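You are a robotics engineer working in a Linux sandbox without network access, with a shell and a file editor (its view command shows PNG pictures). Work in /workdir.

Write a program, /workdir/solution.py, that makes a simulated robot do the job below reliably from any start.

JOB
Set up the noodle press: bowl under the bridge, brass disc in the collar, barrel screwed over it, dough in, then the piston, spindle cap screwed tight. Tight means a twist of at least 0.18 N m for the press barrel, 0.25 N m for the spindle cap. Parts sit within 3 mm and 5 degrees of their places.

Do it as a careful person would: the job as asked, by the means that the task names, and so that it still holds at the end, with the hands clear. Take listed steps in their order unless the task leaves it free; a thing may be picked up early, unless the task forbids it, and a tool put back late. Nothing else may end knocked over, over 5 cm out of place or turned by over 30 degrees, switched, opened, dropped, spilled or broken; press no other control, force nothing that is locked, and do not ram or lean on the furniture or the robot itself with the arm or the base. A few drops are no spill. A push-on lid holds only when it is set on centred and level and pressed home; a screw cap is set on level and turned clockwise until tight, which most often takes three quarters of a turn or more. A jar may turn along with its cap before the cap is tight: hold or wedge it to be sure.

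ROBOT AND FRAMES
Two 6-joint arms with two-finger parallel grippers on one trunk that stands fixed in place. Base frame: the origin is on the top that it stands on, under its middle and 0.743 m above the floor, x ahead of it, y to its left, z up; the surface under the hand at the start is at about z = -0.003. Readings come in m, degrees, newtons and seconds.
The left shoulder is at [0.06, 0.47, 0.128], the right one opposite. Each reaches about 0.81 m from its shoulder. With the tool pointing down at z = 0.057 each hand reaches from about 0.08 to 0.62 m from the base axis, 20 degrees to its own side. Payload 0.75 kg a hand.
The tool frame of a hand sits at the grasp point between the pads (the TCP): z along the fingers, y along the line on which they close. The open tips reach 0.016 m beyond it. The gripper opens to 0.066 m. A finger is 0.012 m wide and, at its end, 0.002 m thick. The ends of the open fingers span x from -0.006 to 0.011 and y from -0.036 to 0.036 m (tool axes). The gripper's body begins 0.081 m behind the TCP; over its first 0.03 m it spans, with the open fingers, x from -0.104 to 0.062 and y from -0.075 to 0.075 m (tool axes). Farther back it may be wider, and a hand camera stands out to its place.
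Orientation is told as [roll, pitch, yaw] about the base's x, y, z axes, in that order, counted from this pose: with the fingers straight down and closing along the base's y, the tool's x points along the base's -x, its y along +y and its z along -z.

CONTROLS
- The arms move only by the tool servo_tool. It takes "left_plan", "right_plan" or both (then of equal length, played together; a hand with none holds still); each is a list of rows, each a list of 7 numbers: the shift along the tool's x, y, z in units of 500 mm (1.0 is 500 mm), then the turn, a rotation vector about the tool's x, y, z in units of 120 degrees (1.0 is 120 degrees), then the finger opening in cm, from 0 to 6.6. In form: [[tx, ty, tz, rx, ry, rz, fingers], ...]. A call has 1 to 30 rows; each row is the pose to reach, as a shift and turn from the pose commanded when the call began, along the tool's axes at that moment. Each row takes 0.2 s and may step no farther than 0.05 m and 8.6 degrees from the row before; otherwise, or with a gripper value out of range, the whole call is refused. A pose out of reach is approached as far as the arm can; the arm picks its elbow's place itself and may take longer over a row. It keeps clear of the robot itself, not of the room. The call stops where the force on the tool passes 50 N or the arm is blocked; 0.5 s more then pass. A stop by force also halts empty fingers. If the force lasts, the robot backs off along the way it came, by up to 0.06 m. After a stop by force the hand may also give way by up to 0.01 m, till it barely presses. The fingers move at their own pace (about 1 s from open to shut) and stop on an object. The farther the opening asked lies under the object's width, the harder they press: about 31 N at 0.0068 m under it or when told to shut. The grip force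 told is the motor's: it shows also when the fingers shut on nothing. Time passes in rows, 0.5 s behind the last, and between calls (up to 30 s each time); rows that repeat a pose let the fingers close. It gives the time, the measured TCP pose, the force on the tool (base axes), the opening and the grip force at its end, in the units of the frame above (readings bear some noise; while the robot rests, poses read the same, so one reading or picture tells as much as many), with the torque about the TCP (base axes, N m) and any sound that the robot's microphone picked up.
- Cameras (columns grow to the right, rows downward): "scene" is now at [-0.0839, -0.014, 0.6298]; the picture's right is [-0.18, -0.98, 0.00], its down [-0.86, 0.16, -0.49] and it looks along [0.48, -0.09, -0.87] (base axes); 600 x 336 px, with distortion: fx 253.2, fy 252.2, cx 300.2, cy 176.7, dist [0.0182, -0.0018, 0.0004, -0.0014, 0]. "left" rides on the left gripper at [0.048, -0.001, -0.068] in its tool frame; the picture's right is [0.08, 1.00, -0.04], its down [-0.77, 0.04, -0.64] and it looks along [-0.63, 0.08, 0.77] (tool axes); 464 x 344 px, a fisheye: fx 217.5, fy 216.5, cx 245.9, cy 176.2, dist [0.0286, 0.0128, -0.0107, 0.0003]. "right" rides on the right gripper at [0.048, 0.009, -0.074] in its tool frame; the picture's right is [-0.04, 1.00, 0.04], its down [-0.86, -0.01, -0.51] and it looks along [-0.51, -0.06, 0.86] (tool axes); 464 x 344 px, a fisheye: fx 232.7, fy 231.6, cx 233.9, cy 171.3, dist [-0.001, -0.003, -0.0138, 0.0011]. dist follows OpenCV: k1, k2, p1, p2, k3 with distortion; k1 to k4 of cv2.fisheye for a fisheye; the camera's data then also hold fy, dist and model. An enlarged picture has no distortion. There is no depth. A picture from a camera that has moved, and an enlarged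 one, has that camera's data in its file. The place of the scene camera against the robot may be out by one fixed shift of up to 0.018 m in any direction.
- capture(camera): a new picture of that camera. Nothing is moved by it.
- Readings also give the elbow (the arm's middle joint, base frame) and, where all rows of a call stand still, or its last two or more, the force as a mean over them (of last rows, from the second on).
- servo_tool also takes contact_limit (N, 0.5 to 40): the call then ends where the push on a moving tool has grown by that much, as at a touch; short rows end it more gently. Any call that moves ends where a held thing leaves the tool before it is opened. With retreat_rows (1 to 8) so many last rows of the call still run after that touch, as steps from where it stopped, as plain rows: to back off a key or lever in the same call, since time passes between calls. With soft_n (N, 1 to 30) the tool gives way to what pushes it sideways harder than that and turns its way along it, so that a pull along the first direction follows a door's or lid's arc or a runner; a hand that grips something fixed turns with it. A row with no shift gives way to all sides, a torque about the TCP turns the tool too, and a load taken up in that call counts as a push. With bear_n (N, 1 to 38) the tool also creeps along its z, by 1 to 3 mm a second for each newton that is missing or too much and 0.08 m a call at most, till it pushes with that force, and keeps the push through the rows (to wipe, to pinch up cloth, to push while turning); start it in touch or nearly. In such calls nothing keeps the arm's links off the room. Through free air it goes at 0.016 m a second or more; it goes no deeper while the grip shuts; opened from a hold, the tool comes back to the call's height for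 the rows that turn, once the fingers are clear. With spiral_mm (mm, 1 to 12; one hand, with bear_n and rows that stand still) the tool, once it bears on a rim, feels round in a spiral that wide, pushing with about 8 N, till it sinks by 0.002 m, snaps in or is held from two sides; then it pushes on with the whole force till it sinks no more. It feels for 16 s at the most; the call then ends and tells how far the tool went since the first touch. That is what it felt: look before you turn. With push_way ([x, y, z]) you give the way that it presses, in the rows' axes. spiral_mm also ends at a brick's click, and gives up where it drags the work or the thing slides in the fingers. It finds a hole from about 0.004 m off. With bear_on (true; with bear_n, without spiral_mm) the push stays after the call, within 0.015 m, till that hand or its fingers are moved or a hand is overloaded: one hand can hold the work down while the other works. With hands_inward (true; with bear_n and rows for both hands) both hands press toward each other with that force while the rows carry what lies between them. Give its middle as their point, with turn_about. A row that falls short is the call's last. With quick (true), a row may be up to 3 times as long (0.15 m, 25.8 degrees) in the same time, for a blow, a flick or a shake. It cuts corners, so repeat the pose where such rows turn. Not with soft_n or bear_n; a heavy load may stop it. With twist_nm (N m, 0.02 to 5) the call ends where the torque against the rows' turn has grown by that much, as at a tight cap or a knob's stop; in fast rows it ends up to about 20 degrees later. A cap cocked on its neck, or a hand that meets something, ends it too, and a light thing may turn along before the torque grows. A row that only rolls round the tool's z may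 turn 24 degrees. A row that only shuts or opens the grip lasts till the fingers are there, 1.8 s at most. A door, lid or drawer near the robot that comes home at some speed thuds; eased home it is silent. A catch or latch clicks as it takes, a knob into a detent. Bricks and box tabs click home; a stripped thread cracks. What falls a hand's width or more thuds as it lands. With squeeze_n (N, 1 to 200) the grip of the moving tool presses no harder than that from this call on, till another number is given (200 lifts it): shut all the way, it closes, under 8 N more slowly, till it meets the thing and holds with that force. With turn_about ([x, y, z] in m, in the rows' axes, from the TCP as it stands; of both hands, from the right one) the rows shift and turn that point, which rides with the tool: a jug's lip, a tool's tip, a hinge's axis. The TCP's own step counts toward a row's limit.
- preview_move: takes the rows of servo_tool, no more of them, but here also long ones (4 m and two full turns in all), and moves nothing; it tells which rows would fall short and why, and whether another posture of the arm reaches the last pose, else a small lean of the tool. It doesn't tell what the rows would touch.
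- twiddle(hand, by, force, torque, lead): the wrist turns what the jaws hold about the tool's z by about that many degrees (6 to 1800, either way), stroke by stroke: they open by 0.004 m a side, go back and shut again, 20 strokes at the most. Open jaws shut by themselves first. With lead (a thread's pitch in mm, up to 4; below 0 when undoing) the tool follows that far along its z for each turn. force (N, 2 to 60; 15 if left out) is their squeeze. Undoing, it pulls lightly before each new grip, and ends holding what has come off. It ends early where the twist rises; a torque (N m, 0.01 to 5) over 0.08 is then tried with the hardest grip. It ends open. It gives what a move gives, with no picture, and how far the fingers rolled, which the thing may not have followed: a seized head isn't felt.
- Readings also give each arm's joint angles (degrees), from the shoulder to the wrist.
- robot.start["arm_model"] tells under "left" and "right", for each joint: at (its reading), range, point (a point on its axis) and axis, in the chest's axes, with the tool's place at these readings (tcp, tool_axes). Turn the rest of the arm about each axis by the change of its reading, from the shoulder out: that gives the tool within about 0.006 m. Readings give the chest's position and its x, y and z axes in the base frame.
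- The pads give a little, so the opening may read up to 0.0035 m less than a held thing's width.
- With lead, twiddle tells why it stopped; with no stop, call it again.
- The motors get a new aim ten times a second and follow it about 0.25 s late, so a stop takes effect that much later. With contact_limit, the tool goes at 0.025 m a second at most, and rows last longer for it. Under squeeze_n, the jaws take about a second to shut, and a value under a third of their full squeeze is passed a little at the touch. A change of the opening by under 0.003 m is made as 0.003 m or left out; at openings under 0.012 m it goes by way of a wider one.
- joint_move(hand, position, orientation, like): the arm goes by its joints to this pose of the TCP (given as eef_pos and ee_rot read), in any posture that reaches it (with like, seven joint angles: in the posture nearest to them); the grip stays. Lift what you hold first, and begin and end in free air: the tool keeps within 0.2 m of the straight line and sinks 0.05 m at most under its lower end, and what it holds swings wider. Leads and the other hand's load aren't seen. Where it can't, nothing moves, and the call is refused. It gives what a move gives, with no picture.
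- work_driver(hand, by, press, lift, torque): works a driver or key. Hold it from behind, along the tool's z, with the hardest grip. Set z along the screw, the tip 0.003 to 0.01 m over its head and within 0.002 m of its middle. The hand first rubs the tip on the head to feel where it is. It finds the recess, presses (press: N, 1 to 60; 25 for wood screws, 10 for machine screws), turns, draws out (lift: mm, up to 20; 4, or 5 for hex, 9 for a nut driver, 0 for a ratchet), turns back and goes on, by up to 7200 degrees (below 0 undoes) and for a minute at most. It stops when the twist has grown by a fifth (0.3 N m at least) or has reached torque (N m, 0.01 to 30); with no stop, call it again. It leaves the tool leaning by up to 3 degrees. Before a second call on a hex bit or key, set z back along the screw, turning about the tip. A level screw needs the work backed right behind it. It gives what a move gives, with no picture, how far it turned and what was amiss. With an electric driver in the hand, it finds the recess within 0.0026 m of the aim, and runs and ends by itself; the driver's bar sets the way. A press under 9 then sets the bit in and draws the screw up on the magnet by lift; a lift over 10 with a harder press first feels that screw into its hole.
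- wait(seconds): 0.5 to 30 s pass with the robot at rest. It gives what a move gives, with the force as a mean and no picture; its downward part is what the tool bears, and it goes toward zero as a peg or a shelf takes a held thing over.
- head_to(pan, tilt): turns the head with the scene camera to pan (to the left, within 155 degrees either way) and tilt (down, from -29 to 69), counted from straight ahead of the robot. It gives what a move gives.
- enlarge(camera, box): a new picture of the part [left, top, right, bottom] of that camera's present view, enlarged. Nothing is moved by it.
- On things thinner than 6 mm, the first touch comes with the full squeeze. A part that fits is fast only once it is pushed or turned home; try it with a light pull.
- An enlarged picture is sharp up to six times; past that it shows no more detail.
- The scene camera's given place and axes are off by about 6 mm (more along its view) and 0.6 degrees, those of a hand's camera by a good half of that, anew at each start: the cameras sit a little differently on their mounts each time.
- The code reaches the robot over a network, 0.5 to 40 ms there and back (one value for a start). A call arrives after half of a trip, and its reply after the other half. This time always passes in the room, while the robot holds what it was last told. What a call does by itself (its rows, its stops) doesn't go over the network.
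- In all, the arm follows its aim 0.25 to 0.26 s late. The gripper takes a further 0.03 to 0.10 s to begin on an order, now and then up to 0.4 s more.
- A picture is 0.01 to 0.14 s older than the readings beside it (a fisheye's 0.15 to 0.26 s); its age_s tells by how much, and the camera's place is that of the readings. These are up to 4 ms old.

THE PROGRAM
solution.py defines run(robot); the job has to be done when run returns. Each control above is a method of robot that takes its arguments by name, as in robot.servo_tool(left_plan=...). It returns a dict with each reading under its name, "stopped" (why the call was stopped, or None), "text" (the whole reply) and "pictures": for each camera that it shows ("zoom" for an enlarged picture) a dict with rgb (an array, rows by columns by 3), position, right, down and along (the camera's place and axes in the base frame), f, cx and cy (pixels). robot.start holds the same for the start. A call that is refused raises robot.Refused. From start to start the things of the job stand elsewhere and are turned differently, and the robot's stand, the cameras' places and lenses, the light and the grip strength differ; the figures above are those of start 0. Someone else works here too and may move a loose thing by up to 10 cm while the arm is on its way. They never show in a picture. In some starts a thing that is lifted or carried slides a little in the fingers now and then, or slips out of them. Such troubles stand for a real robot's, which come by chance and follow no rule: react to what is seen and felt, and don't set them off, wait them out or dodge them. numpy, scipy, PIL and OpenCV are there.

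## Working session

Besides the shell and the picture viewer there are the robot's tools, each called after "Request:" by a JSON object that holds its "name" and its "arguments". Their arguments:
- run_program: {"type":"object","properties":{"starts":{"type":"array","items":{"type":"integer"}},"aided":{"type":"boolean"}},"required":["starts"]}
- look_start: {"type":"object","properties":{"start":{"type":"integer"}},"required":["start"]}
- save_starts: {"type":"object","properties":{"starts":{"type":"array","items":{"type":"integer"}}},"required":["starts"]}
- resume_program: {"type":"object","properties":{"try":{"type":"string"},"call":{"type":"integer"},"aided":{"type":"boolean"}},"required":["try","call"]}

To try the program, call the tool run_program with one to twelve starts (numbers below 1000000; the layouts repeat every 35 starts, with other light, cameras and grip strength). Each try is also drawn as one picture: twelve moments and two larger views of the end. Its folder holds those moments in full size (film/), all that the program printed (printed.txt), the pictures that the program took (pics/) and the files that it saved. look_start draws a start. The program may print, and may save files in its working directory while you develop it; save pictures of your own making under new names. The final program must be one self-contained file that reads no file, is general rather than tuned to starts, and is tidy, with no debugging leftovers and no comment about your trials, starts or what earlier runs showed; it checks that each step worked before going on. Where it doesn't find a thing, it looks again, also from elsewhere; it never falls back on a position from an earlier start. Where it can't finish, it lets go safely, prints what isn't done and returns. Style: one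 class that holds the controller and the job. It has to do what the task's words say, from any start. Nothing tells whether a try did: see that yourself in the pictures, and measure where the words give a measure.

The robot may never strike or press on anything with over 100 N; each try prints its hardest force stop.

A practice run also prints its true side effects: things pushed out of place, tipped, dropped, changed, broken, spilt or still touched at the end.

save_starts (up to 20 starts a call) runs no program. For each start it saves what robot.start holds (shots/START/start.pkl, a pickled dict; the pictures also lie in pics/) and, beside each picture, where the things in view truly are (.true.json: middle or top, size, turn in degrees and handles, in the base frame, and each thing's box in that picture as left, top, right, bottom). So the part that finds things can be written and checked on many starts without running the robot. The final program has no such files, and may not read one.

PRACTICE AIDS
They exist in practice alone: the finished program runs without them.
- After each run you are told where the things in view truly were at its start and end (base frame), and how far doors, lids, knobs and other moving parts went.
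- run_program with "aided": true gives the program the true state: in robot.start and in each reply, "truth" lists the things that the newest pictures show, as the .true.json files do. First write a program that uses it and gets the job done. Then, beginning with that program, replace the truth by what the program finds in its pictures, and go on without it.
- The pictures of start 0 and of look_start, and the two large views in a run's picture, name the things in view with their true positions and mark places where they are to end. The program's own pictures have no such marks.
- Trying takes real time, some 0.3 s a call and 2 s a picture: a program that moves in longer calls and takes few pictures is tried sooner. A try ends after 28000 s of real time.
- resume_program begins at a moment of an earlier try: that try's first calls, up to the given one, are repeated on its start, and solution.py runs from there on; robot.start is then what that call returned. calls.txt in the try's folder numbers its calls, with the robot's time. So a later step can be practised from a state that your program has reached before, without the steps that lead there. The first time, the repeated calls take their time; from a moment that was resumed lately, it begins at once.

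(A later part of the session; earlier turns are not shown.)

View /workdir/runs/033_start124/film.png

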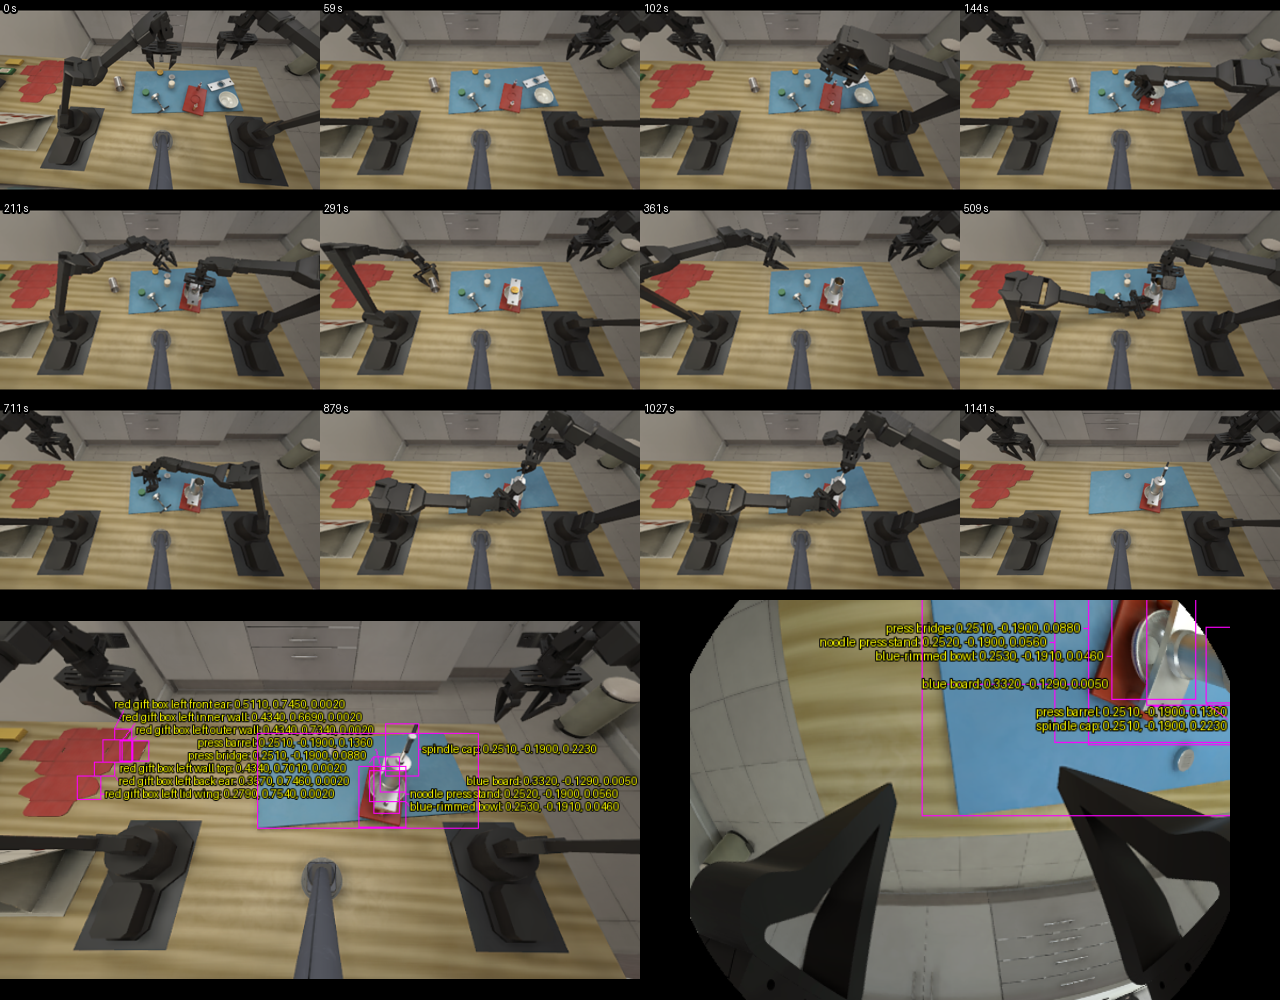

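```bash
cd /workdir && sed -n 330,760p solution.py
```

```text
def direction_maps(view):
    """For each of twelve directions, a coarse map of how clearly a sharp edge faces that way."""
    detail = view.smooth - cv2.GaussianBlur(view.smooth, (0, 0), 2.5)
    dx, dy = cv2.Sobel(detail, -1, 1, 0) / 8, cv2.Sobel(detail, -1, 0, 1) / 8
    xx, yy, xy = (dx * dx).sum(2), (dy * dy).sum(2), (dx * dy).sum(2)
    strength, direction = (xx + yy) / (xx + yy + 12), np.arctan2(2 * xy, xx - yy)
    maps = [strength * np.cos(direction - i * np.pi / 6).clip(0) ** 2 for i in range(12)]
    return np.array([cv2.GaussianBlur(coarse(cv2.dilate(one, np.ones((3, 3)))), (0, 0), 0.8) for one in maps])


def slide(view, maps, shape, places, reach):
    """The places, each shifted across the picture to where its edges match best; the best come first."""
    pixel = COARSE * places[0][2, 3] / view.focal
    span = min(int(reach / abs(pixel)) + 1, 60)
    maps, found = np.pad(maps, ((0, 0), (span, span + 1), (span, span + 1))), []
    for place in places:
        edges = trace(view, shape, place, 5)
        ways = np.round(np.arctan2(edges.normals[:, 1], edges.normals[:, 0]) * 12 / np.pi).astype(int) % 12
        votes = np.zeros((2 * span + 1, 2 * span + 1), np.float32)
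        for (x, y), way in zip(((edges.pixels + 0.5) // COARSE).astype(int), ways):
            votes += maps[way, y:y + 2 * span + 1, x:x + 2 * span + 1]
        y, x = np.subtract(np.unravel_index(votes.argmax(), votes.shape), span) * pixel
        found.append((votes.max() / (len(edges.pixels) + 10), shift(x, y, 0) @ place))
    return [place for _, place in sorted(found, key=lambda item: -item[0])]


def refine(view, shape, place, guess, stiffness, random):
    """Draws a place onto the nearest edges, tied to the guess by a stiffness; the score is the share that match."""
    for reach, tries in ((14, 30), (6, 10), (3, 1)):
        edges = trace(view, shape, place)
        slopes = edges.slopes
        if len(slopes) < 25 or edges.share < 0.12:
            return Record(place=place, score=0, share=0, information=np.zeros((6, 6)))
        distances, strengths = edges_across(view, edges, reach)
        scatter = inverse(slopes.T @ slopes / len(slopes) * (5 / reach) ** 2 + stiffness)
        steps = random.normal(size=(tries, 6)) @ np.linalg.cholesky(scatter).T
        steps[0], tie = 0, stiffness @ offset(place, guess)
        for blur in np.geomspace(reach / 3.5, max(0.8, reach / 10), 10):
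            match = strengths * np.exp(-0.5 * ((distances - (steps @ slopes.T)[..., None]) / blur) ** 2)
            weights = match / (match.sum(2, keepdims=True) + 0.15) * 0.15 / blur ** 2
            normal = slopes.T * weights.sum(2)[:, None] @ slopes
            pull = (weights * distances).sum(2) @ slopes - tie
            steps = np.linalg.solve(normal + stiffness, pull[..., None])[..., 0]
        scores = match.max(2).mean(1)
        best = scores.argmax()
        place = nudged(place, steps[best])
    variance = 0.3 ** 2 + (0.15 * view.focal / edges.points[:, 2].mean()) ** 2
    information = slopes.T * match[best].max(1) @ slopes * 12 * edges.share / len(slopes) / variance
    depth = np.r_[0.004 * place[:3, 3], 0, 0, 0]
    information = information @ inverse(np.eye(6) + (0.15 ** 2 * np.eye(6) + np.outer(depth, depth)) @ information)
    return Record(place=place, score=scores[best], share=edges.share, information=information)


def locate(view, shape, guess, spread, random):
    """The best fit of a shape near a guess, in the camera's frame, that has the covariance spread."""
    wide = spread + 0.5 * np.eye(6)
    count = min(24 + int(np.trace(spread[3:, 3:]) / 12), 160)
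    places = [guess] + [nudged(guess, step) for step in random.multivariate_normal(np.zeros(6), wide, count)]
    across = np.c_[np.eye(2), -guess[:2, 3] / guess[2, 3]]
    reach = 3 * np.sqrt(np.trace(across @ wide[:3, :3] @ across.T))
    starts = slide(view, direction_maps(view), shape, places, reach)[:3]
    fits = [refine(view, shape, start, guess, inverse(4 * wide), random) for start in [guess] + starts]
    for fit in fits:
        fit.surprise = offset(fit.place, guess)
        fit.oddness = fit.surprise @ fit.information @ inverse(np.eye(6) + spread @ fit.information) @ fit.surprise
    shown = max(fit.share for fit in fits) + 1e-9
    return max(fits, key=lambda fit: fit.score * (0.6 + 0.4 * fit.share / shown) - 0.002 * fit.oddness)


def tinted(view, tint):
    """Which pixels have their logarithms of red over green and of blue over green within the two ranges."""
    ratios = np.log((view.smooth[..., ::2] + 10) / (view.smooth[..., 1:2] + 10))
    return ((ratios > np.min(tint, 1)) & (ratios < np.max(tint, 1))).all(2) & view.rgb.any(2)


def purity(view, tint, points):
    """The share of the points in sight that have a tint; those that lose it to glare don't count."""
    pixels = project(view, points[~view.covered(points)]).astype(int)
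    x, y = pixels[((pixels >= 0) & (pixels < view.rgb.shape[1::-1])).all(1)].T
    right = tinted(view, tint)[y, x]
    return right.sum() / ((right | ~view.glare[y, x]).sum() + 10)


def blot(view, points):
    """The pixels that the skin of a part covers."""
    mask = np.zeros(view.rgb.shape[:2], np.uint8)
    x, y = project(view, points).clip(0, np.subtract(mask.shape[::-1], 1)).astype(int).T
    mask[y, x] = 1
    return cv2.morphologyEx(mask, cv2.MORPH_CLOSE, np.ones((5, 5))) > 0


def search(view, facts, free, least, random):
    """The likely places of a part, best first, among the free pixels of a plan view of the work top."""
    right = (tinted(view, facts.tint) | view.glare) & free
    maps = direction_maps(view) * coarse(cv2.dilate(np.uint8(right), np.ones((11, 11))))
    step = 15 if np.ptp(facts.skin, axis=0).max() < 60 else 8
    rests = [spin(bearing * Z) @ spin(tilt * X) for tilt in facts.tilts
             for bearing in (range(0, 360, step) if tilt or len(facts.shape) > 1 else [0])]
    rests = [shift(-np.r_[points.mean(0)[:2], points[:, 2].min()]) @ rest
             for rest in rests for points in [apply(rest, facts.skin)]]
    cell = int(view.focal / 7 / COARSE)
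    lively = np.mean([cv2.dilate(one, np.ones((cell + 10, cell + 10))) for one in maps], 0)
    spots = (np.argwhere(lively[cell // 2::cell, cell // 2::cell] > 0.55)[:, ::-1] + 0.5) * cell * COARSE
    places = [shift(*(spot - view.centre), view.focal) @ spin(180 * X) @ rest for spot in spots for rest in rests]
    starts, rated = [], []
    for place in places and slide(view, maps, facts.shape, places, 0.6 * cell * COARSE)[:400]:
        near = [other for other in starts if norm(apply(place - other, facts.skin.mean(0))) < 25]
        if len(near) < 10 and all(norm(offset(place, other)) > 6 for other in near):
            starts.append(place)
    for place in starts[:36]:
        ray = 20 * unit(np.r_[place[:3, 3], 0, 0, 0])
        fit = refine(view, facts.shape, place, place, inverse(8 ** 2 * np.eye(6) + np.outer(ray, ray)), random)
        points = apply(fit.place, facts.skin)
        rating = fit.score * fit.share * right[blot(view, points)].mean() ** 0.5
        if rating > least:
            rated.append((rating - 0.003 * np.ptp(points[:, 2]), fit.place))
    places = [place for _, place in sorted(rated, key=lambda item: -item[0])]
    return [place for i, place in enumerate(places) if all(norm(offset(place, other)) > 12 for other in places[:i])]


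# ---------------------------------------------------------------- the arms

SIDES = {'left': -1, 'right': 1}
SHOULDERS = {hand: shift(60, -470 * side, 128.05) for hand, side in SIDES.items()}
OTHER = {'left': 'right', 'right': 'left'}
UPPER_ARM, FOREARM, HAND, BEND = 305.94, 300.0, 199.7, 11.31
LOWEST = np.array([-168, -98, 35, -168, 12, -168])
HIGHEST = np.array([168, 67, 172, 168, 122, 168])
SLACK = (0.08, 0.08, 0.08, 0.3, 0.25, 0.3)
FRICTION = np.array([0.13, 0.7, 0.35, 0.16, 0.2, 0.1])
RUN_UP = np.array([0.45, 0.8, 0.9, 0.7, 0.7, 0.7])
PARKED = np.array([5.0, -15, 100, 0, 95, 0])
LOOKOUT = np.array([0.0, -10, 85, 0, 90, 0])
TRUNK = np.vstack([[(0, 0, 10, 60)], [(-z / 12, 0, z, 42) for z in range(60, 700, 40)],
                   grid([60], (-470, 470), [128], [62]),
                   grid((0, 60, 120), (-530, -470, -410, 410, 470, 530), [40], [55])])
GRIPPER_BODY = np.vstack([grid((-20, 2, 24), range(-63, 64, 18), [-94], [15]),
                          grid((-96, -72, -48), (-10, 10), [-100], [13]), [(-80, 0, -124, 30), (-48, 0, -132, 26)],
                          [(48, 0, -98, 14), (55, -8, -79, 23), (55, 10, -79, 23)],
                          grid([0], [0], (-125, -160, -200), [38])])


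def chain(side, joints):
    """Tool pose, wrist and elbow, as seen from the shoulder, for the six joint angles."""
    waist = turn(side * joints[0] * Z)
    forearm = waist @ turn((joints[1] + joints[2]) * Y)
    tool = forearm @ turn(side * joints[3] * Z) @ turn(joints[4] * Y) @ turn(side * joints[5] * Z)
    elbow = UPPER_ARM * waist @ turn((joints[1] + BEND) * Y)[:, 2]
    wrist = elbow + FOREARM * forearm[:, 2]
    return pose(tool, wrist + HAND * tool[:, 2]), wrist, elbow


def solve(side, tool):
    """Joint angles for a tool pose as seen from the shoulder; leeway() tells whether the arm can take them."""
    x, y, z = tool[:3, 3] - HAND * tool[:3, 2]
    cosine = np.clip((x * x + y * y + z * z - UPPER_ARM ** 2 - FOREARM ** 2) / (2 * UPPER_ARM * FOREARM), -1, 1)
    elbow = np.arccos(cosine)
    lift = np.arctan2(np.hypot(x, y), z) - np.arctan2(FOREARM * np.sin(elbow), UPPER_ARM + FOREARM * cosine)
    waist, lift, elbow = np.degrees([np.arctan2(y, x), lift, elbow])
    rest = (turn(waist * Z) @ turn((lift + elbow) * Y)).T @ tool[:3, :3]
    swivel, pitch, roll = np.degrees([np.arctan2(rest[1, 2], rest[0, 2]), np.arccos(np.clip(rest[2, 2], -1, 1)),
                                      np.arctan2(rest[2, 1], -rest[2, 0])])
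    return np.array([side * waist, lift - BEND, elbow + BEND, side * swivel, pitch, side * roll])


def leeway(joints):
    """How far the joints are from their limits; below zero beyond them."""
    return min((joints - LOWEST).min(), (HIGHEST - joints).min())


def finger_balls():
    """One finger as balls (x, y, z, radius), with its pad at y = 0."""
    balls = []
    for back in (1, 4, 7.5, 12, 18, 25, 34, 45, 58, 72, 88):
        taper = min(back, 72)
        radius = 0.9 + 0.125 * taper
        low, high = radius - 2.5 - 0.35 * taper, 8.5 + 0.37 * taper - radius
        balls += [(x, radius, 16 - back, radius) for x in np.linspace(low, high, 4)]
    return np.array(balls)


FINGER = finger_balls()


def arm_balls(side, base, joints, opening):
    tool, wrist, elbow = chain(side, joints)
    finger = FINGER + [0, opening / 2, 0, 0]
    hand = np.vstack([finger, finger * [1, -1, 1, 1], GRIPPER_BODY])
    balls = np.vstack([np.c_[apply(tool, hand[:, :3]), hand[:, 3]], np.linspace([*wrist, 32], [*elbow, 42], 8),
                       np.linspace([*elbow, 45], [0, 0, 0, 55], 7)[:3]])
    return np.c_[apply(base, balls[:, :3]), balls[:, 3]]


def fingertips(opening):
    """The ends of the two fingers as they look, in the tool's frame."""
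    tip = np.vstack([grid((-1.73, 8.11), (0.1, 1.88), [16]), grid((-9.27, 20.12), (0.1, 13.79), [-30])])
    return [hull((tip + opening / 2 * Y) * [1, side, 1]) for side in (1, -1)]


def behind_balls(balls, points, eye, margin):
    """Which points the balls, grown by the margin, hide from the eye."""
    centres, lengths = balls[:, :3] - eye, norm(points - eye, axis=1, keepdims=True)
    along = (points - eye) / lengths @ centres.T
    room = (centres ** 2).sum(1) - (balls[:, 3] + margin) ** 2
    return ((along > np.sqrt(np.abs(room))) & (along < lengths) & (room > 0)).any(1)


# ---------------------------------------------------------------- the controller and the job

APPROACH = 55
BOARD = 9.7
WORKTOP = (660, 570)
MATCH = 0.45
SETBACKS = 14


class NoodlePress:
    """A step that does not work out raises RuntimeError; run() then makes room, looks round and takes it up again."""

    def __init__(self, robot):
        self.robot = robot
        self.random = np.random.default_rng(0)
        self.state, self.covariance, self.nodes = np.zeros(0), np.zeros((0, 0)), {}
        self.board = Record(rays=None, sides=np.zeros((1, 3)))
        self.todo = list(ORDER)
        self.missed, self.tried = [], []
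        self.add('size', [2.5])
        self.add('height', [7])
        self.arms = {}
        for hand, side in SIDES.items():
            tool = tool_pose(robot.start, hand)
            joints = solve(side, inverse(SHOULDERS[hand]) @ tool)
            self.arms[hand] = Record(side=side, reading=joints, command=joints, opening=66, width=66, twist=0,
                                     load=None, taken_at=None, calibrated=False)
            self.add(hand, [1.3, 0.7, 0.7, 3, 2, 3, *SLACK])
            self.add(hand + ' base', [5, 5, 1.5, 0.5, 0.5, 0.1], SHOULDERS[hand])
            self.add(hand + ' camera', [2.5, 2.5, 3, 0.4, 0.4, 0.4],
                     inverse(tool) @ camera_pose(robot.start['pictures'][hand]), hand)
        robot.head_to(pan=0, tilt=62)
        scene = robot.capture(camera='scene')['pictures']['scene']
        self.add('scene camera', [7, 7, 9, 0.5, 0.5, 0.5], camera_pose(scene))

    @staticmethod
    def expect(condition, otherwise):
        if not condition:
            raise RuntimeError(otherwise)

    # ------------------------------------------------------------ belief: a Kalman filter over a tree of frames

    def add(self, name, doubts, local=np.eye(4), parent=None):
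        """Starts the belief about something afresh, with these standard deviations."""
        if name not in self.nodes:
            self.nodes[name] = Record(slot=slice(len(self.state), len(self.state) + len(doubts)))
            self.state = np.pad(self.state, (0, len(doubts)))
            self.covariance = np.pad(self.covariance, (0, len(doubts)))
        node = self.nodes[name]
        node.local, node.parent, node.known = local, parent, True
        self.state[node.slot] = self.covariance[node.slot] = self.covariance[:, node.slot] = 0
        self.covariance[node.slot, node.slot] = np.diag(np.square(doubts))

    def size(self):
        return 1 + self.state[0] / 100

    def top(self):
        """Height of the board."""
        return BOARD + self.state[1]

    def joints(self, hand):
        """The true joint angles: their readings, plus fixed offsets, plus a slack that changes with the posture."""
        return self.arms[hand].reading + self.state[self.nodes[hand].slot].reshape(2, 6).sum(0)

    def frame(self, name, within=None):
        if within:
            return inverse(self.frame(within)) @ self.frame(name)
        if name in SIDES:
            return self.frame(name + ' base') @ chain(SIDES[name], self.joints(name))[0]
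        node = self.nodes[name]
        local = nudged(node.local, self.state[node.slot])
        return self.frame(node.parent) @ local if node.parent else local

    def posture(self, hand, tool):
        return solve(SIDES[hand], inverse(self.frame(hand + ' base')) @ tool)

    def balls(self, hand, joints, opening):
        return arm_balls(SIDES[hand], self.frame(hand + ' base'), joints, opening)

    def slopes(self, quantity):
        """Derivative by the state of the pose that quantity() gives."""
        state, middle = self.state, quantity()
        result = np.zeros((6, len(state)))
        for i, step in enumerate(np.eye(len(state)) * 0.01):
            self.state = state + step
            moved = quantity()
            if not np.array_equal(moved, middle):
                result[:, i] = offset(moved, middle) / 0.01
        self.state = state
        return result

    def fuse(self, slopes, surprise, information):
        """Takes in a measured pose that lies by surprise off the believed one."""
        across = self.covariance @ slopes.T
        gain = across @ information @ inverse(np.eye(6) + slopes @ across @ information)
        self.state = self.state + gain @ surprise
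        self.covariance -= gain @ across.T
        self.covariance = (self.covariance + self.covariance.T) / 2

    def attach(self, name, parent, move=np.eye(4)):
        """From now on the part goes with the parent, after a move in its own axes."""
        node, change = self.nodes[name], np.eye(len(self.state))
        change[node.slot] = self.slopes(lambda: self.frame(name, parent) @ move)
        self.covariance = change @ self.covariance @ change.T
        node.local, node.parent, self.state[node.slot] = self.frame(name, parent) @ move, parent, 0

    def loosen(self, name, shifts, turns):
        """Allows that a part has moved about this much along and about its parent's axes."""
        node = self.nodes[name]
        steps = np.diag(np.r_[np.ones(3) * shifts, np.ones(3) * turns])
        if node.parent in SIDES:
            steps[3:, :3] = np.cross(np.radians(steps[3:, 3:]), self.frame(name, node.parent)[:3, 3] - 10 * Z)
        self.covariance[node.slot, node.slot] += steps.T @ steps

    def read(self, reply):
        for hand, arm in self.arms.items():
            reading = solve(arm.side, inverse(SHOULDERS[hand]) @ tool_pose(reply, hand))
            told = np.delete(reply[hand + '_joint angles'], 2)
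            reading = reading if np.abs(reading - told).max() < 1 else told
            kept = np.exp(-0.005 - np.abs(reading - arm.reading).max() / 30)
            slack = slice(self.nodes[hand].slot.start + 6, self.nodes[hand].slot.stop)
            self.state[slack] *= kept
            self.covariance[slack] *= kept
            self.covariance[:, slack] *= kept
            self.covariance[slack, slack] += (1 - kept ** 2) * np.diag(np.square(SLACK))
            arm.reading, arm.width = reading, 1000 * reply[hand + '_width']
            arm.twist = -tool_pose(reply, hand)[:3, 2] @ reply[hand + '_ft_torque']

    def parts(self, but=()):
        """The parts whose places are known."""
        return [name for name in PARTS if name in self.nodes and self.nodes[name].known and name not in but]

    def points(self, name, within=None):
        return apply(self.frame(name, within), PARTS[name].skin * self.size())

    def shape(self, name):
        """The solids of a part; the dough is squashed by a grip."""
        hand = self.nodes[name].parent
        if name == 'dough' and hand in SIDES:
            squash = np.clip(1 - (self.arms[hand].width + 0.5) / self.span(name, 0), 0, 0.5)
            across = self.frame(hand, name)[:, 1]
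            return puck(*DOUGH, np.eye(4) - squash * np.outer(across, across))
        return PARTS[name].shape

    def floor(self, points, margin=0):
        """Height of the board or the table under the points."""
        return self.top() - BOARD * (points[:, :2] @ self.board.sides[:, :2].T + self.board.sides[:, 2] > margin).any(1)

    # ------------------------------------------------------------ looking

    def snap(self, camera, points, margin=0):
        """An enlarged picture round the points; None if they are out of view."""
        lens = self.robot.start['pictures'][camera]
        points = apply(inverse(self.frame(camera + ' camera')), points + margin * unit(points - points.mean(0)))
        pixels = raw_pixels(lens, points)
        per_mm = lens['f'] / norm(points.mean(0))
        middle, half = (pixels.max(0) + pixels.min(0)) / 2, np.ptp(pixels, axis=0) / 2 + 8 * per_mm
        half = np.maximum(half, max(50 * per_mm, 30))
        low, high = (np.clip(middle + k * half, 0, lens['rgb'].shape[1::-1]).astype(int) for k in (-1, 1))
        if (high - low).min() < 20:
            return None
        try:
            data = self.robot.enlarge(camera=camera, box=np.r_[low, high].tolist())['pictures']['zoom']
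        except self.robot.Refused:
            return None
        return picture(data['rgb'], data['f'], (data['cx'], data['cy']))

    def cover(self, eye, name, postures=None):
        """A function that tells which points the arms and the other parts hide from the eye."""
        postures = {hand: self.joints(hand) for hand in SIDES} | (postures or {})
        balls = np.vstack([self.balls(hand, postures[hand], arm.width) for hand, arm in self.arms.items()])
        others = [(other, inverse(self.frame(other)) / self.size()) for other in self.parts(but=[name])]

        def covered(points):
            result = behind_balls(balls, points, eye, 2)
            for other, inward in others:
                ends, start = apply(inward, points), apply(inward, eye)
                near = ~result & passes_near(PARTS[other].skin, ends, start)
                if near.any():
                    result[near] = hidden(self.shape(other), ends[near], start)
            return result
        return covered

    def sighting(self, camera, name):
        """The pose in a camera's frame at which a part of nominal size would look like the real one."""
        return scaled(self.frame(name, camera + ' camera'), 1 / self.size())

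    def measure(self, camera, view, name, astray):
        """Fits a part to a picture and takes that in if it matches.

        If it is in plain view and yet matches poorly, it is tried about that many mm and degrees astray.
        A part of the press strays only as the stand slides.
        """
        eye, size, guess = self.frame(camera + ' camera'), self.size(), self.sighting(camera, name)
        covered = self.cover(eye[:3, 3], name)
        view.covered = lambda points: covered(apply(eye, points * size))
        slopes = self.slopes(lambda: self.sighting(camera, name))
        spread = slopes @ self.covariance @ slopes.T
        mover = 'stand' if self.nodes[name].parent in PARTS else name
        freedom = np.array([1, 1, 0.1, 0.2, 0.2, 1]) if mover == 'stand' else np.ones(6)
        fit = near = locate(view, self.shape(name), guess, spread, self.random)
        if astray and near.score < MATCH + 0.12 and near.share > 0.3:
            ways = np.kron(np.eye(2), eye[:3, :3].T) * freedom * astray
            far = locate(view, self.shape(name), guess, spread + ways @ ways.T, self.random)
            fit = far if far.score > near.score + 0.12 and far.share > 0.7 * near.share and far.oddness < 25 else near
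        moved = fit is not near or fit.oddness > 25
        fit.good = fit.score >= MATCH + 0.08 * moved and fit.share > 0.3 * moved
        if fit.good and name in MARKS:
            tint, least, most = MARKS[name]
            fit.good = least <= purity(view, tint, apply(fit.place, PARTS[name].skin)) <= most
        if fit.good and moved:
            distance, rotation = norm(fit.surprise.reshape(2, 3), axis=1)
            self.loosen(name, 1, [2, 2, rotation if name == 'cap' else 2])
            self.loosen(mover, distance * freedom[:3], rotation * freedom[3:] * (name in (mover, 'bridge')))
        if fit.good:
            self.fuse(slopes, fit.surprise, fit.information)
        return fit

    def look(self, camera, *names, margin=0, astray=4):
        """Measures parts in one picture; tells which of them it showed."""
        view = self.snap(camera, np.vstack([self.points(name)[::7] for name in names]), margin)
        return [name for name in names if view and self.measure(camera, view, name, astray).good]
```

```bash
cd /workdir && sed -n 760,1130p solution.py
```

```text
    def check_bracket(self, hand):
        """Measures by the fingertips how a hand's camera sits; tells whether it could."""
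        shape, guess = fingertips(self.arms[hand].width), self.frame(hand, hand + ' camera')
        view = self.snap(hand, apply(self.frame(hand), np.vstack([solid.corners for solid in shape])))
        if not view:
            return False
        view.covered = lambda points: apply(inverse(guess), points)[:, 2] < -16
        slopes = self.slopes(lambda: self.frame(hand, hand + ' camera'))
        fit = locate(view, shape, guess, slopes @ self.covariance @ slopes.T, self.random)
        self.fuse(slopes, fit.surprise, fit.information * (fit.score > MATCH))
        return fit.score > MATCH

    def vantages(self, hand, centre):
        """Postures in which a hand's camera has a point in view, ahead of the fingertips."""
        found = []
        for bearing, dip, roll, distance in grid(range(0, 360, 20), (25, 45, 70), (0, 90, 180, 270), (110, 180, 280)):
            tool = shift(centre) @ spin(bearing * Z) @ spin((90 + dip) * Y) @ spin(roll * Z) @ shift(-25, 0, -distance)
            joints = self.posture(hand, tool)
            if leeway(joints) > 8:
                found.append(Record(joints=joints, dip=dip, distance=distance, eye=apply(tool, (50, 0, -72))))
        return found

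    def calibrate(self, hand):
        """Looks at the stand from postures that differ widely, which shows how arm and camera are off."""
        room, taken, seen, checked = self.room(hand), [], 0, False
        choices = [choice.joints for choice in self.vantages(hand, self.points('stand').mean(0))
                   if choice.dip > 30 and self.clearance(hand, room, choice.joints) > 40]
        while seen < 3:
            self.expect(choices and len(taken) < seen + 3, 'the stand is not seen')
            here = self.joints(hand)
            taken.append(max(choices, key=lambda joints: -0.4 * np.abs(joints - here).max() + min(
                [np.abs(joints - other).clip(max=80).sum() for other in taken], default=0)))
            self.travel(hand, taken[-1])
            checked = checked or self.check_bracket(hand)
            seen += len(self.look(hand, 'stand', margin=25 if seen else 55))
        self.arms[hand].calibrated = True

    def watch(self, hand, centre, *names, dip=25):
        """Takes a free hand to where its camera shows the parts well, looking down by about dip, and measures them."""
        def effort(choice):
            return choice.distance / 200 + abs(choice.dip - dip) / 60 + np.abs(choice.joints - here).max() / 150
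        room, here, choices = self.room(hand), self.joints(hand), []
        for choice in sorted(self.vantages(hand, centre), key=effort):
            if len(choices) < 24 and self.clearance(hand, room, choice.joints) > 35:
                choice.blocked = sum(self.cover(choice.eye, name, {hand: choice.joints})(self.points(name)[::11]).mean()
                                     for name in names)
                choices.append(choice)
        choices.sort(key=lambda choice: effort(choice) + 3 * choice.blocked)
        self.arms[hand].opening = 66
        for _ in range(3):
            if choices:
                self.travel(hand, choices[0].joints)
                if len(self.look(hand, *names, margin=5)) == len(names):
                    return True
                choices = [choice for choice in choices if angle(choice.eye - centre, choices[0].eye - centre) > 20]
        return False

    # ------------------------------------------------------------ finding

    def plan_view(self, camera):
        """The work top as seen straight down from a camera's place, at a pixel to the millimetre."""
        eye, top, (far, left) = self.frame(camera + ' camera'), self.top(), WORKTOP
        rgb = np.zeros((far, 2 * left, 3), np.uint8)
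        flat = inverse(eye)[:3] @ [[0, -1, far], [-1, 0, left], [0, 0, top], [0, 0, 1]]
        for x, y in grid((0, far / 2), (-left, -left / 3, left / 3)):
            tile = self.snap(camera, grid((x, x + far / 2), (y, y + left * 2 / 3), [top]))
            if tile:
                warp = np.vstack([tile.focal * flat[:2] + np.outer(tile.centre, flat[2]), flat[2]])
                cv2.warpPerspective(tile.rgb, warp, rgb.shape[1::-1], rgb, cv2.INTER_LINEAR | cv2.WARP_INVERSE_MAP,
                                    cv2.BORDER_TRANSPARENT)
        view = picture(rgb, eye[2, 3] - top, (left - eye[1, 3], far - eye[0, 3]))
        view.frame = pose(-np.c_[Y, X, Z], eye[:3, 3])
        return view

    def find_board(self, view):
        """Notes in which directions the scene camera sees the corners of the blue board."""
        _, labels, stats, _ = cv2.connectedComponentsWithStats(
            cv2.morphologyEx(np.uint8(tinted(view, BLUE)), cv2.MORPH_OPEN, np.ones((9, 9))))
        pixels = np.argwhere((stats[:, cv2.CC_STAT_AREA] > 20000)[labels] & (labels > 0))
        self.expect(len(pixels), 'the board is not seen')
        corners = cv2.boxPoints(cv2.minAreaRect(np.float32(pixels[:, ::-1]))) - view.centre
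        self.board.rays = apply(inverse(self.frame('scene camera')) @ view.frame, np.c_[corners, [view.focal] * 4])

    def ground(self, name):
        """Takes in that a loose part rests on the board or on the table, unless it is unclear on which."""
        eye, points = self.frame('scene camera'), self.points(name)
        rays = self.board.rays @ eye[:3, :3].T
        self.board.sides = ConvexHull(eye[:2, 3] + rays[:, :2] / rays[:, 2:] * (self.top() - eye[2, 3])).equations
        gaps, other = (points[:, 2] - self.floor(points, margin) for margin in (12, -12))
        foot = PARTS[name].skin[gaps < gaps.min() + 2].mean(0)
        slopes = self.slopes(lambda: shift(apply(self.frame(name), foot * self.size()) - self.top() * Z))
        gap = gaps[gaps < gaps.min() + 1].mean()
        if other.min() - gap < 2 and gap ** 2 < 9 * ((slopes @ self.covariance @ slopes.T)[2, 2] + 4):
            self.fuse(slopes, np.r_[-gap * Z, 0, 0, 0], np.diag([0, 0, 0.4, 0, 0, 0]))

    def examine(self, camera, name, place):
        """Supposes a loose part at a place and rates that by a closer look; a place off the work top rates lower."""
        self.add(name, [20, 20, 20, 5, 5, 5], place)
        ray = np.r_[unit(self.sighting(camera, name)[:3, 3]), 0, 0, 0]
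        self.fuse(self.slopes(lambda: self.sighting(camera, name)), np.zeros(6), (np.eye(6) - np.outer(ray, ray)) / 16)
        view = self.snap(camera, self.points(name)[::7], 10)
        fit = view and self.measure(camera, view, name, 0)
        afloat = name != 'stand' and abs(self.points(name)[:, 2].min() - self.top()) > 25
        return fit.score - 0.1 * afloat if fit and fit.good else 0

    def seek(self, camera, names):
        """Searches all of the work top that a camera sees for the parts, the large ones first."""
        view = self.plan_view(camera)
        relative = inverse(self.frame(camera + ' camera')) @ view.frame
        if self.board.rays is None:
            self.find_board(view)
        for name in sorted(names, key=lambda name: -len(PARTS[name].skin)):
            free, ratings = np.ones(view.rgb.shape[:2], bool), []
            for other in self.parts():
                points = apply(inverse(relative), self.points(other, camera + ' camera'))
                free &= ~(blot(view, points) & (tinted(view, PARTS[other].tint) | view.glare))
            places = [self.frame(camera + ' camera') @ relative @ scaled(place, self.size())
                      for place in search(view, PARTS[name], free, 0.12 if name == 'stand' else 0.35, self.random)]
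            places = [place for place in places if cdist([place[:3, 3]], TRUNK[:, :3]).min() > 90]
            for place in places[:4]:
                if max(ratings, default=0) < MATCH + 0.12:
                    ratings.append(self.examine(camera, name, place))
            if max(ratings, default=0) >= MATCH and (
                    ratings[-1] == max(ratings) or self.examine(camera, name, places[np.argmax(ratings)])):
                self.ground(name)
            elif ratings:
                self.nodes[name].known = False

    def survey(self):
        """Makes sure of the loose parts. What is not where it was is sought, if need be with the hands' cameras too."""
        def missing():
            return [name for name in PARTS if name not in self.parts()]
        for name in self.parts():
            if not self.nodes[name].parent:
                self.loosen(name, 0.5, 0.5)
                self.nodes[name].known = self.look('scene', name, margin=10, astray=0)
                if self.nodes[name].known:
                    self.ground(name)
        wanted = self.todo[0]
        if wanted in missing() and wanted in self.nodes and 'stand' not in missing():
            if norm((self.frame(wanted) - self.seat(wanted))[:2, 3]) < 60:
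                self.recheck(wanted)
        outlooks = [(0, 'scene'), *itertools.product((55, 25), SIDES)]
        misled = self.missed.count(wanted) % 3 == 2
        for waist, camera in outlooks[1:] + outlooks[:1] if misled else outlooks:
            if camera == 'scene' and missing():
                self.seek(camera, missing())
            elif {'stand', wanted} & set(missing()):
                self.travel(camera, LOOKOUT + [waist, 0, 0, 0, 0, 0])
                self.seek(camera, missing())
                self.park(camera)
        for name in ('stand', wanted):
            self.expect(name not in missing(), f'the {name} is not found')

    # ------------------------------------------------------------ moving

    def room(self, hand, but=(), partner=True):
        """What a hand has to keep clear of."""
        other = OTHER[hand]
        posture = self.joints(other) if partner else PARKED
        names = self.parts(but=[*but, self.arms[hand].load])
        return Record(tree=cKDTree(np.vstack([self.points(name) for name in names] + [TRUNK[:1, :3]])),
                      robot=np.vstack([TRUNK, self.balls(other, posture, self.arms[other].width)]))

    def clearance(self, hand, room, joints, opening=66, load=None):
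        """The least gap round an arm in a posture; load are the points of what it holds, in the tool's frame."""
        balls = self.balls(hand, joints, opening)
        if load is not None:
            load = apply(self.frame(hand + ' base') @ chain(SIDES[hand], joints)[0], load)
            balls = np.vstack([balls, np.c_[load, np.full(len(load), 3)]])
        centres = balls[:, :3]
        gaps = [room.tree.query(centres, distance_upper_bound=90)[0], centres[:, 2] - self.floor(centres, 4),
                (cdist(centres, room.robot[:, :3]) - room.robot[:, 3]).min(1) - 15]
        return (np.min(gaps, 0) - balls[:, 3]).min()

    def send(self, hand, commands, **options):
        """Asks the joints of an arm for these angles, one row each."""
        arm = self.arms[hand]
        for piece in np.array_split(commands, 1 + (len(commands) - 1) // 29):
            moves = [inverse(chain(arm.side, arm.command)[0]) @ chain(arm.side, joints)[0] for joints in piece]
            rows = [np.r_[move[:3, 3] / 500, turn_vector(move) / 120, arm.opening / 10].round(7).tolist()
                    for move in moves]
            reply = self.robot.servo_tool(**{hand + '_plan': rows + rows[-1:]}, **options)
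            self.read(reply)
            arm.command = piece[-1]
            if reply['stopped'] or 'out of reach' in reply['text']:
                for halted in self.arms.values() if reply['stopped'] else [arm]:
                    halted.command = halted.reading
            self.expect(not reply['stopped'], reply['stopped'])
            self.expect(np.abs(arm.reading - piece[-1]).max() < 12, 'a pose was not reached')

    def lead(self, hand, path):
        """The commands that run an arm through true postures: each joint is led by its friction."""
        arm = self.arms[hand]
        commands, before = [arm.command], arm.reading
        for joints in np.array(path) - self.joints(hand) + arm.reading:
            step = np.where(np.abs(joints - before) > 0.06, joints - before, 0)
            commands.append(np.where(step != 0, joints + FRICTION * np.sign(step), commands[-1]))
            before = before + step
        return np.array(commands[1:])

    def move(self, hand, path, touching=False):
        """Runs an arm through true postures. In free air, its readings then tell anew where its command stands."""
        arm, run = self.arms[hand], np.zeros(6)
        for step in np.diff([self.joints(hand), *path], axis=0):
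            run = np.where((run * step < 0) & (np.abs(step) > 0.06), step, run + step)
        self.send(hand, self.lead(hand, path))
        if not touching:
            lead = np.clip(arm.command - arm.reading, -FRICTION, FRICTION)
            arm.command = arm.reading + np.where(np.abs(run) > 0.4, FRICTION * np.sign(run), lead)
        self.expect(not arm.load or self.holding(hand), f'the {arm.load} has slipped out')

    def steps(self, hand, postures):
        """Postures close enough together to be rows, along straight lines between the given ones."""
        path = []
        for a, b in zip(postures, postures[1:]):
            tools = [chain(SIDES[hand], joints)[0] for joints in np.linspace(a, b, 7)]
            moves = np.array([offset(*pair) for pair in zip(tools, tools[1:])]).reshape(-1, 2, 3)
            path += list(np.linspace(a, b, 2 + int(6 * (norm(moves, axis=2) / [30, 5.8]).max()))[1:])
        return path

    def travel(self, hand, goal):
        """Moves an arm to a posture through free air."""
        arm, start, room = self.arms[hand], self.joints(hand), self.room(hand)
        if np.abs(goal - start).max() < 0.5:
            return
        load = self.points(arm.load, hand)[::9] if arm.load else None

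        def gap(joints):
            return self.clearance(hand, room, joints, max(arm.width, arm.opening), load)

        def wanted(joints, margin):
            return min(margin, *(least + margin * np.abs(joints - end)[:3].max() / 35 for end, least in ends))
        ends = [(start, gap(start) - 2), (goal, gap(goal) - 2)]
        routes = [[start, goal]]
        for _ in range(150):
            bulge = self.random.uniform([-30, -50, -40, 0, -20, 0], [30, 0, 40, 0, 20, 0]) * self.random.uniform(0.2, 1)
            shares = np.sort(self.random.uniform(-0.2, 1.2, self.random.integers(1, 3)).clip(0, 1))
            routes.append([start, *((start + s * (goal - start) + bulge).clip(LOWEST, HIGHEST) for s in shares), goal])
        routes.sort(key=lambda route: norm(np.diff(route, axis=0), axis=1).sum())
        for margin, route in itertools.product((50, 30, 15), routes):
            path = self.steps(hand, route)
            if all(gap(joints) > wanted(joints, margin) for joints in self.random.permutation(path)):
                return self.move(hand, path)
        raise RuntimeError('there is no free way')

    def reach(self, hand, tool, stride=20, touching=False):
        """Moves the tool straight to a pose."""
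        start = self.frame(hand)
        move = offset(tool, start)
        count = 1 + int(max(norm(move[:3]) / stride, norm(move[3:]) / 5))
        path = [self.posture(hand, nudged(start, move * (i + 1) / count)) for i in range(count)]
        self.move(hand, np.clip(path, LOWEST - 6, HIGHEST + 6), touching)

    def raised(self, hand, tool, least, most):
        """A tool pose raised as far as the arm can follow, within bounds."""
        for rise in np.linspace(most, least, 4):
            joints = self.posture(hand, shift(0, 0, rise) @ tool)
            if leeway(joints) > 0 and np.abs(joints - self.posture(hand, shift(0, 0, least) @ tool)).max() < 30:
                break
        return shift(0, 0, rise) @ tool

    def settle(self, hand, tool, spot, onward, tolerance):
        """Brings a spot of the tool exactly to where it is in a pose, from which the tool will go onward.

        The joints stick and jump, so each takes a slow run-up in the direction in which it will go on.
        """
        goal = self.posture(hand, tool)
        run_up = RUN_UP * np.where(self.posture(hand, shift(5 * onward) @ tool) > goal, 1, -1)
        for count in range(8):
            aim = goal + 0.4 * (count > 1) * (self.joints(hand) - goal)
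            start = aim - run_up
            self.move(hand, self.steps(hand, [self.joints(hand), start]) + list(np.linspace(start, aim, 6)))
            miss = offset(tool @ shift(spot), self.frame(hand) @ shift(spot))
            aside = miss[:3] - 0.75 * onward * (miss[:3] @ onward)
            if norm(np.r_[aside, 0.5 * miss[3:]]) < tolerance * (1 + count / 7):
                return

    def grip(self, hand, opening, **options):
        self.arms[hand].opening = float(np.clip(opening, 0, 66))
        self.send(hand, [self.arms[hand].command] * 2, **options)

    def park(self, hand):
        self.arms[hand].opening = 66
        if np.abs(self.joints(hand) - PARKED).max() > 5:
            self.travel(hand, PARKED)

    # ------------------------------------------------------------ planning grips

    def seat(self, name, above=0):
        return self.frame(PARTS[name].base) @ shift(0, 0, (PARTS[name].seat + above) * self.size())

    def alike(self, name, place):
        """The poses of a part that are as good as this one."""
        return [place @ scaled(symmetry, self.size()) for symmetry in PARTS[name].symmetries]

    def seated(self, name, above, aside, tilt=4):
        """Whether a part is believed to be no farther than that from its seat."""
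        return any(-4 < place[2, 3] < above and norm(place[:2, 3]) < aside and angle(place[:3, 2], Z) < tilt
                   for place in self.alike(name, inverse(self.seat(name)) @ self.frame(name)))

    def aims(self, hand, place):
        """The tool poses that put the held part at a place, the one with the least turn first."""
        name, here = self.arms[hand].load, self.frame(hand)
        return sorted((goal @ self.frame(hand, name) for goal in self.alike(name, place)),
                      key=lambda tool: norm(offset(tool, here)[3:]))

    def span(self, name, spare):
        """The opening that leaves this much to spare on either side of a part."""
        return min(66, PARTS[name].width * self.size() + 2 * spare)

    def strain(self, hand, room, tool, opening, rise, grace=0):
        """How awkward it is to work at a tool pose, to rise from it and to back off; infinite if that can't be done."""
        postures = [self.posture(hand, tool)]
        if leeway(postures[0]) < -2 * grace:
            return np.inf
        postures += [self.posture(hand, tool @ shift(0, 0, -back)) for back in (15, APPROACH)]
        postures.append(self.posture(hand, shift(0, 0, rise) @ tool))
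        free = min(map(leeway, postures))
        if free < -2 * grace or np.ptp(postures, axis=0).max() > 45 + 3 * grace:
            return np.inf
        gap = min(self.clearance(hand, room, joints, opening) for joints in postures[:3])
        if gap < -3 - grace:
            return np.inf
        stretch = norm((tool - SHOULDERS[hand])[:2, 3]) / 680
        return 3 * np.exp(-gap / 2) + np.exp(-free / 8) + np.square(postures[0][[3, 5]] / 180).sum() + stretch ** 8

    def holds(self, name, place, rise=40, present=False):
        """For each hand and lean, the easiest way to hold a part at a place."""
        best, size = {}, self.size()
        for hand in SIDES:
            room = self.room(hand, but=[] if present else [name], partner=False)
            for (lean, grip), symmetry in itertools.product(PARTS[name].grips.items(), PARTS[name].symmetries):
                grip = scaled(symmetry @ grip, size)
                cost = self.strain(hand, room, place @ grip, self.span(name, 7 if present else 4), rise)
                cost += 0.7 * self.tried.count((name, hand, lean))
                if cost < best.get((hand, lean), Record(cost=np.inf)).cost:
                    best[hand, lean] = Record(hand=hand, lean=lean, grip=grip, cost=cost)
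        return best

    @staticmethod
    def leg(takes, puts):
        """The cheapest hold that serves at both ends of a carry, with its cost."""
        rated = [(take.cost + puts[key].cost + (take.lean / 40) ** 2, take)
                 for key, take in takes.items() if key in puts]
        return min(rated, key=lambda item: item[0], default=(np.inf, None))

    def free_spots(self, name):
        """A few places well apart on the board where a part can stand clear of the others, the roomiest first."""
        radius = norm(PARTS[name].skin[:, :2], axis=1).max() * self.size()
        spots = grid(range(160, 480, 15), range(-300, 301, 15), [self.top()])
        spots = spots[self.floor(spots, -min(radius, 40) - 10) == self.top()]
        gaps = self.room('left', but=[name]).tree.query(spots + 20 * Z)[0] - radius
        order, chosen = np.argsort(np.abs(spots[:, 1]) / 10 - gaps.clip(max=70)), []
        for spot in spots[order[gaps[order] > 12]]:
            if len(chosen) < 7 and all(norm(spot - other) > 70 for other in chosen):
                chosen.append(spot)
        return [shift(spot) for spot in chosen]

    def route(self, name):
        """How to take up a part, and where to stand it for a new grip if it can't go straight to its seat."""
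        facts = PARTS[name]
        takes = self.holds(name, self.frame(name), present=True)
        puts = self.holds(name, self.seat(name, facts.drop), facts.entry - facts.drop + 30)
        routes = [(*self.leg(takes, puts), None)]
        if takes and routes[0][0] > 5.5:
            for spot in self.free_spots(name):
                stops = self.holds(name, spot)
                cost, hold = self.leg(takes, stops)
                routes.append((cost + self.leg(stops, puts)[0] + 2, hold, spot))
```

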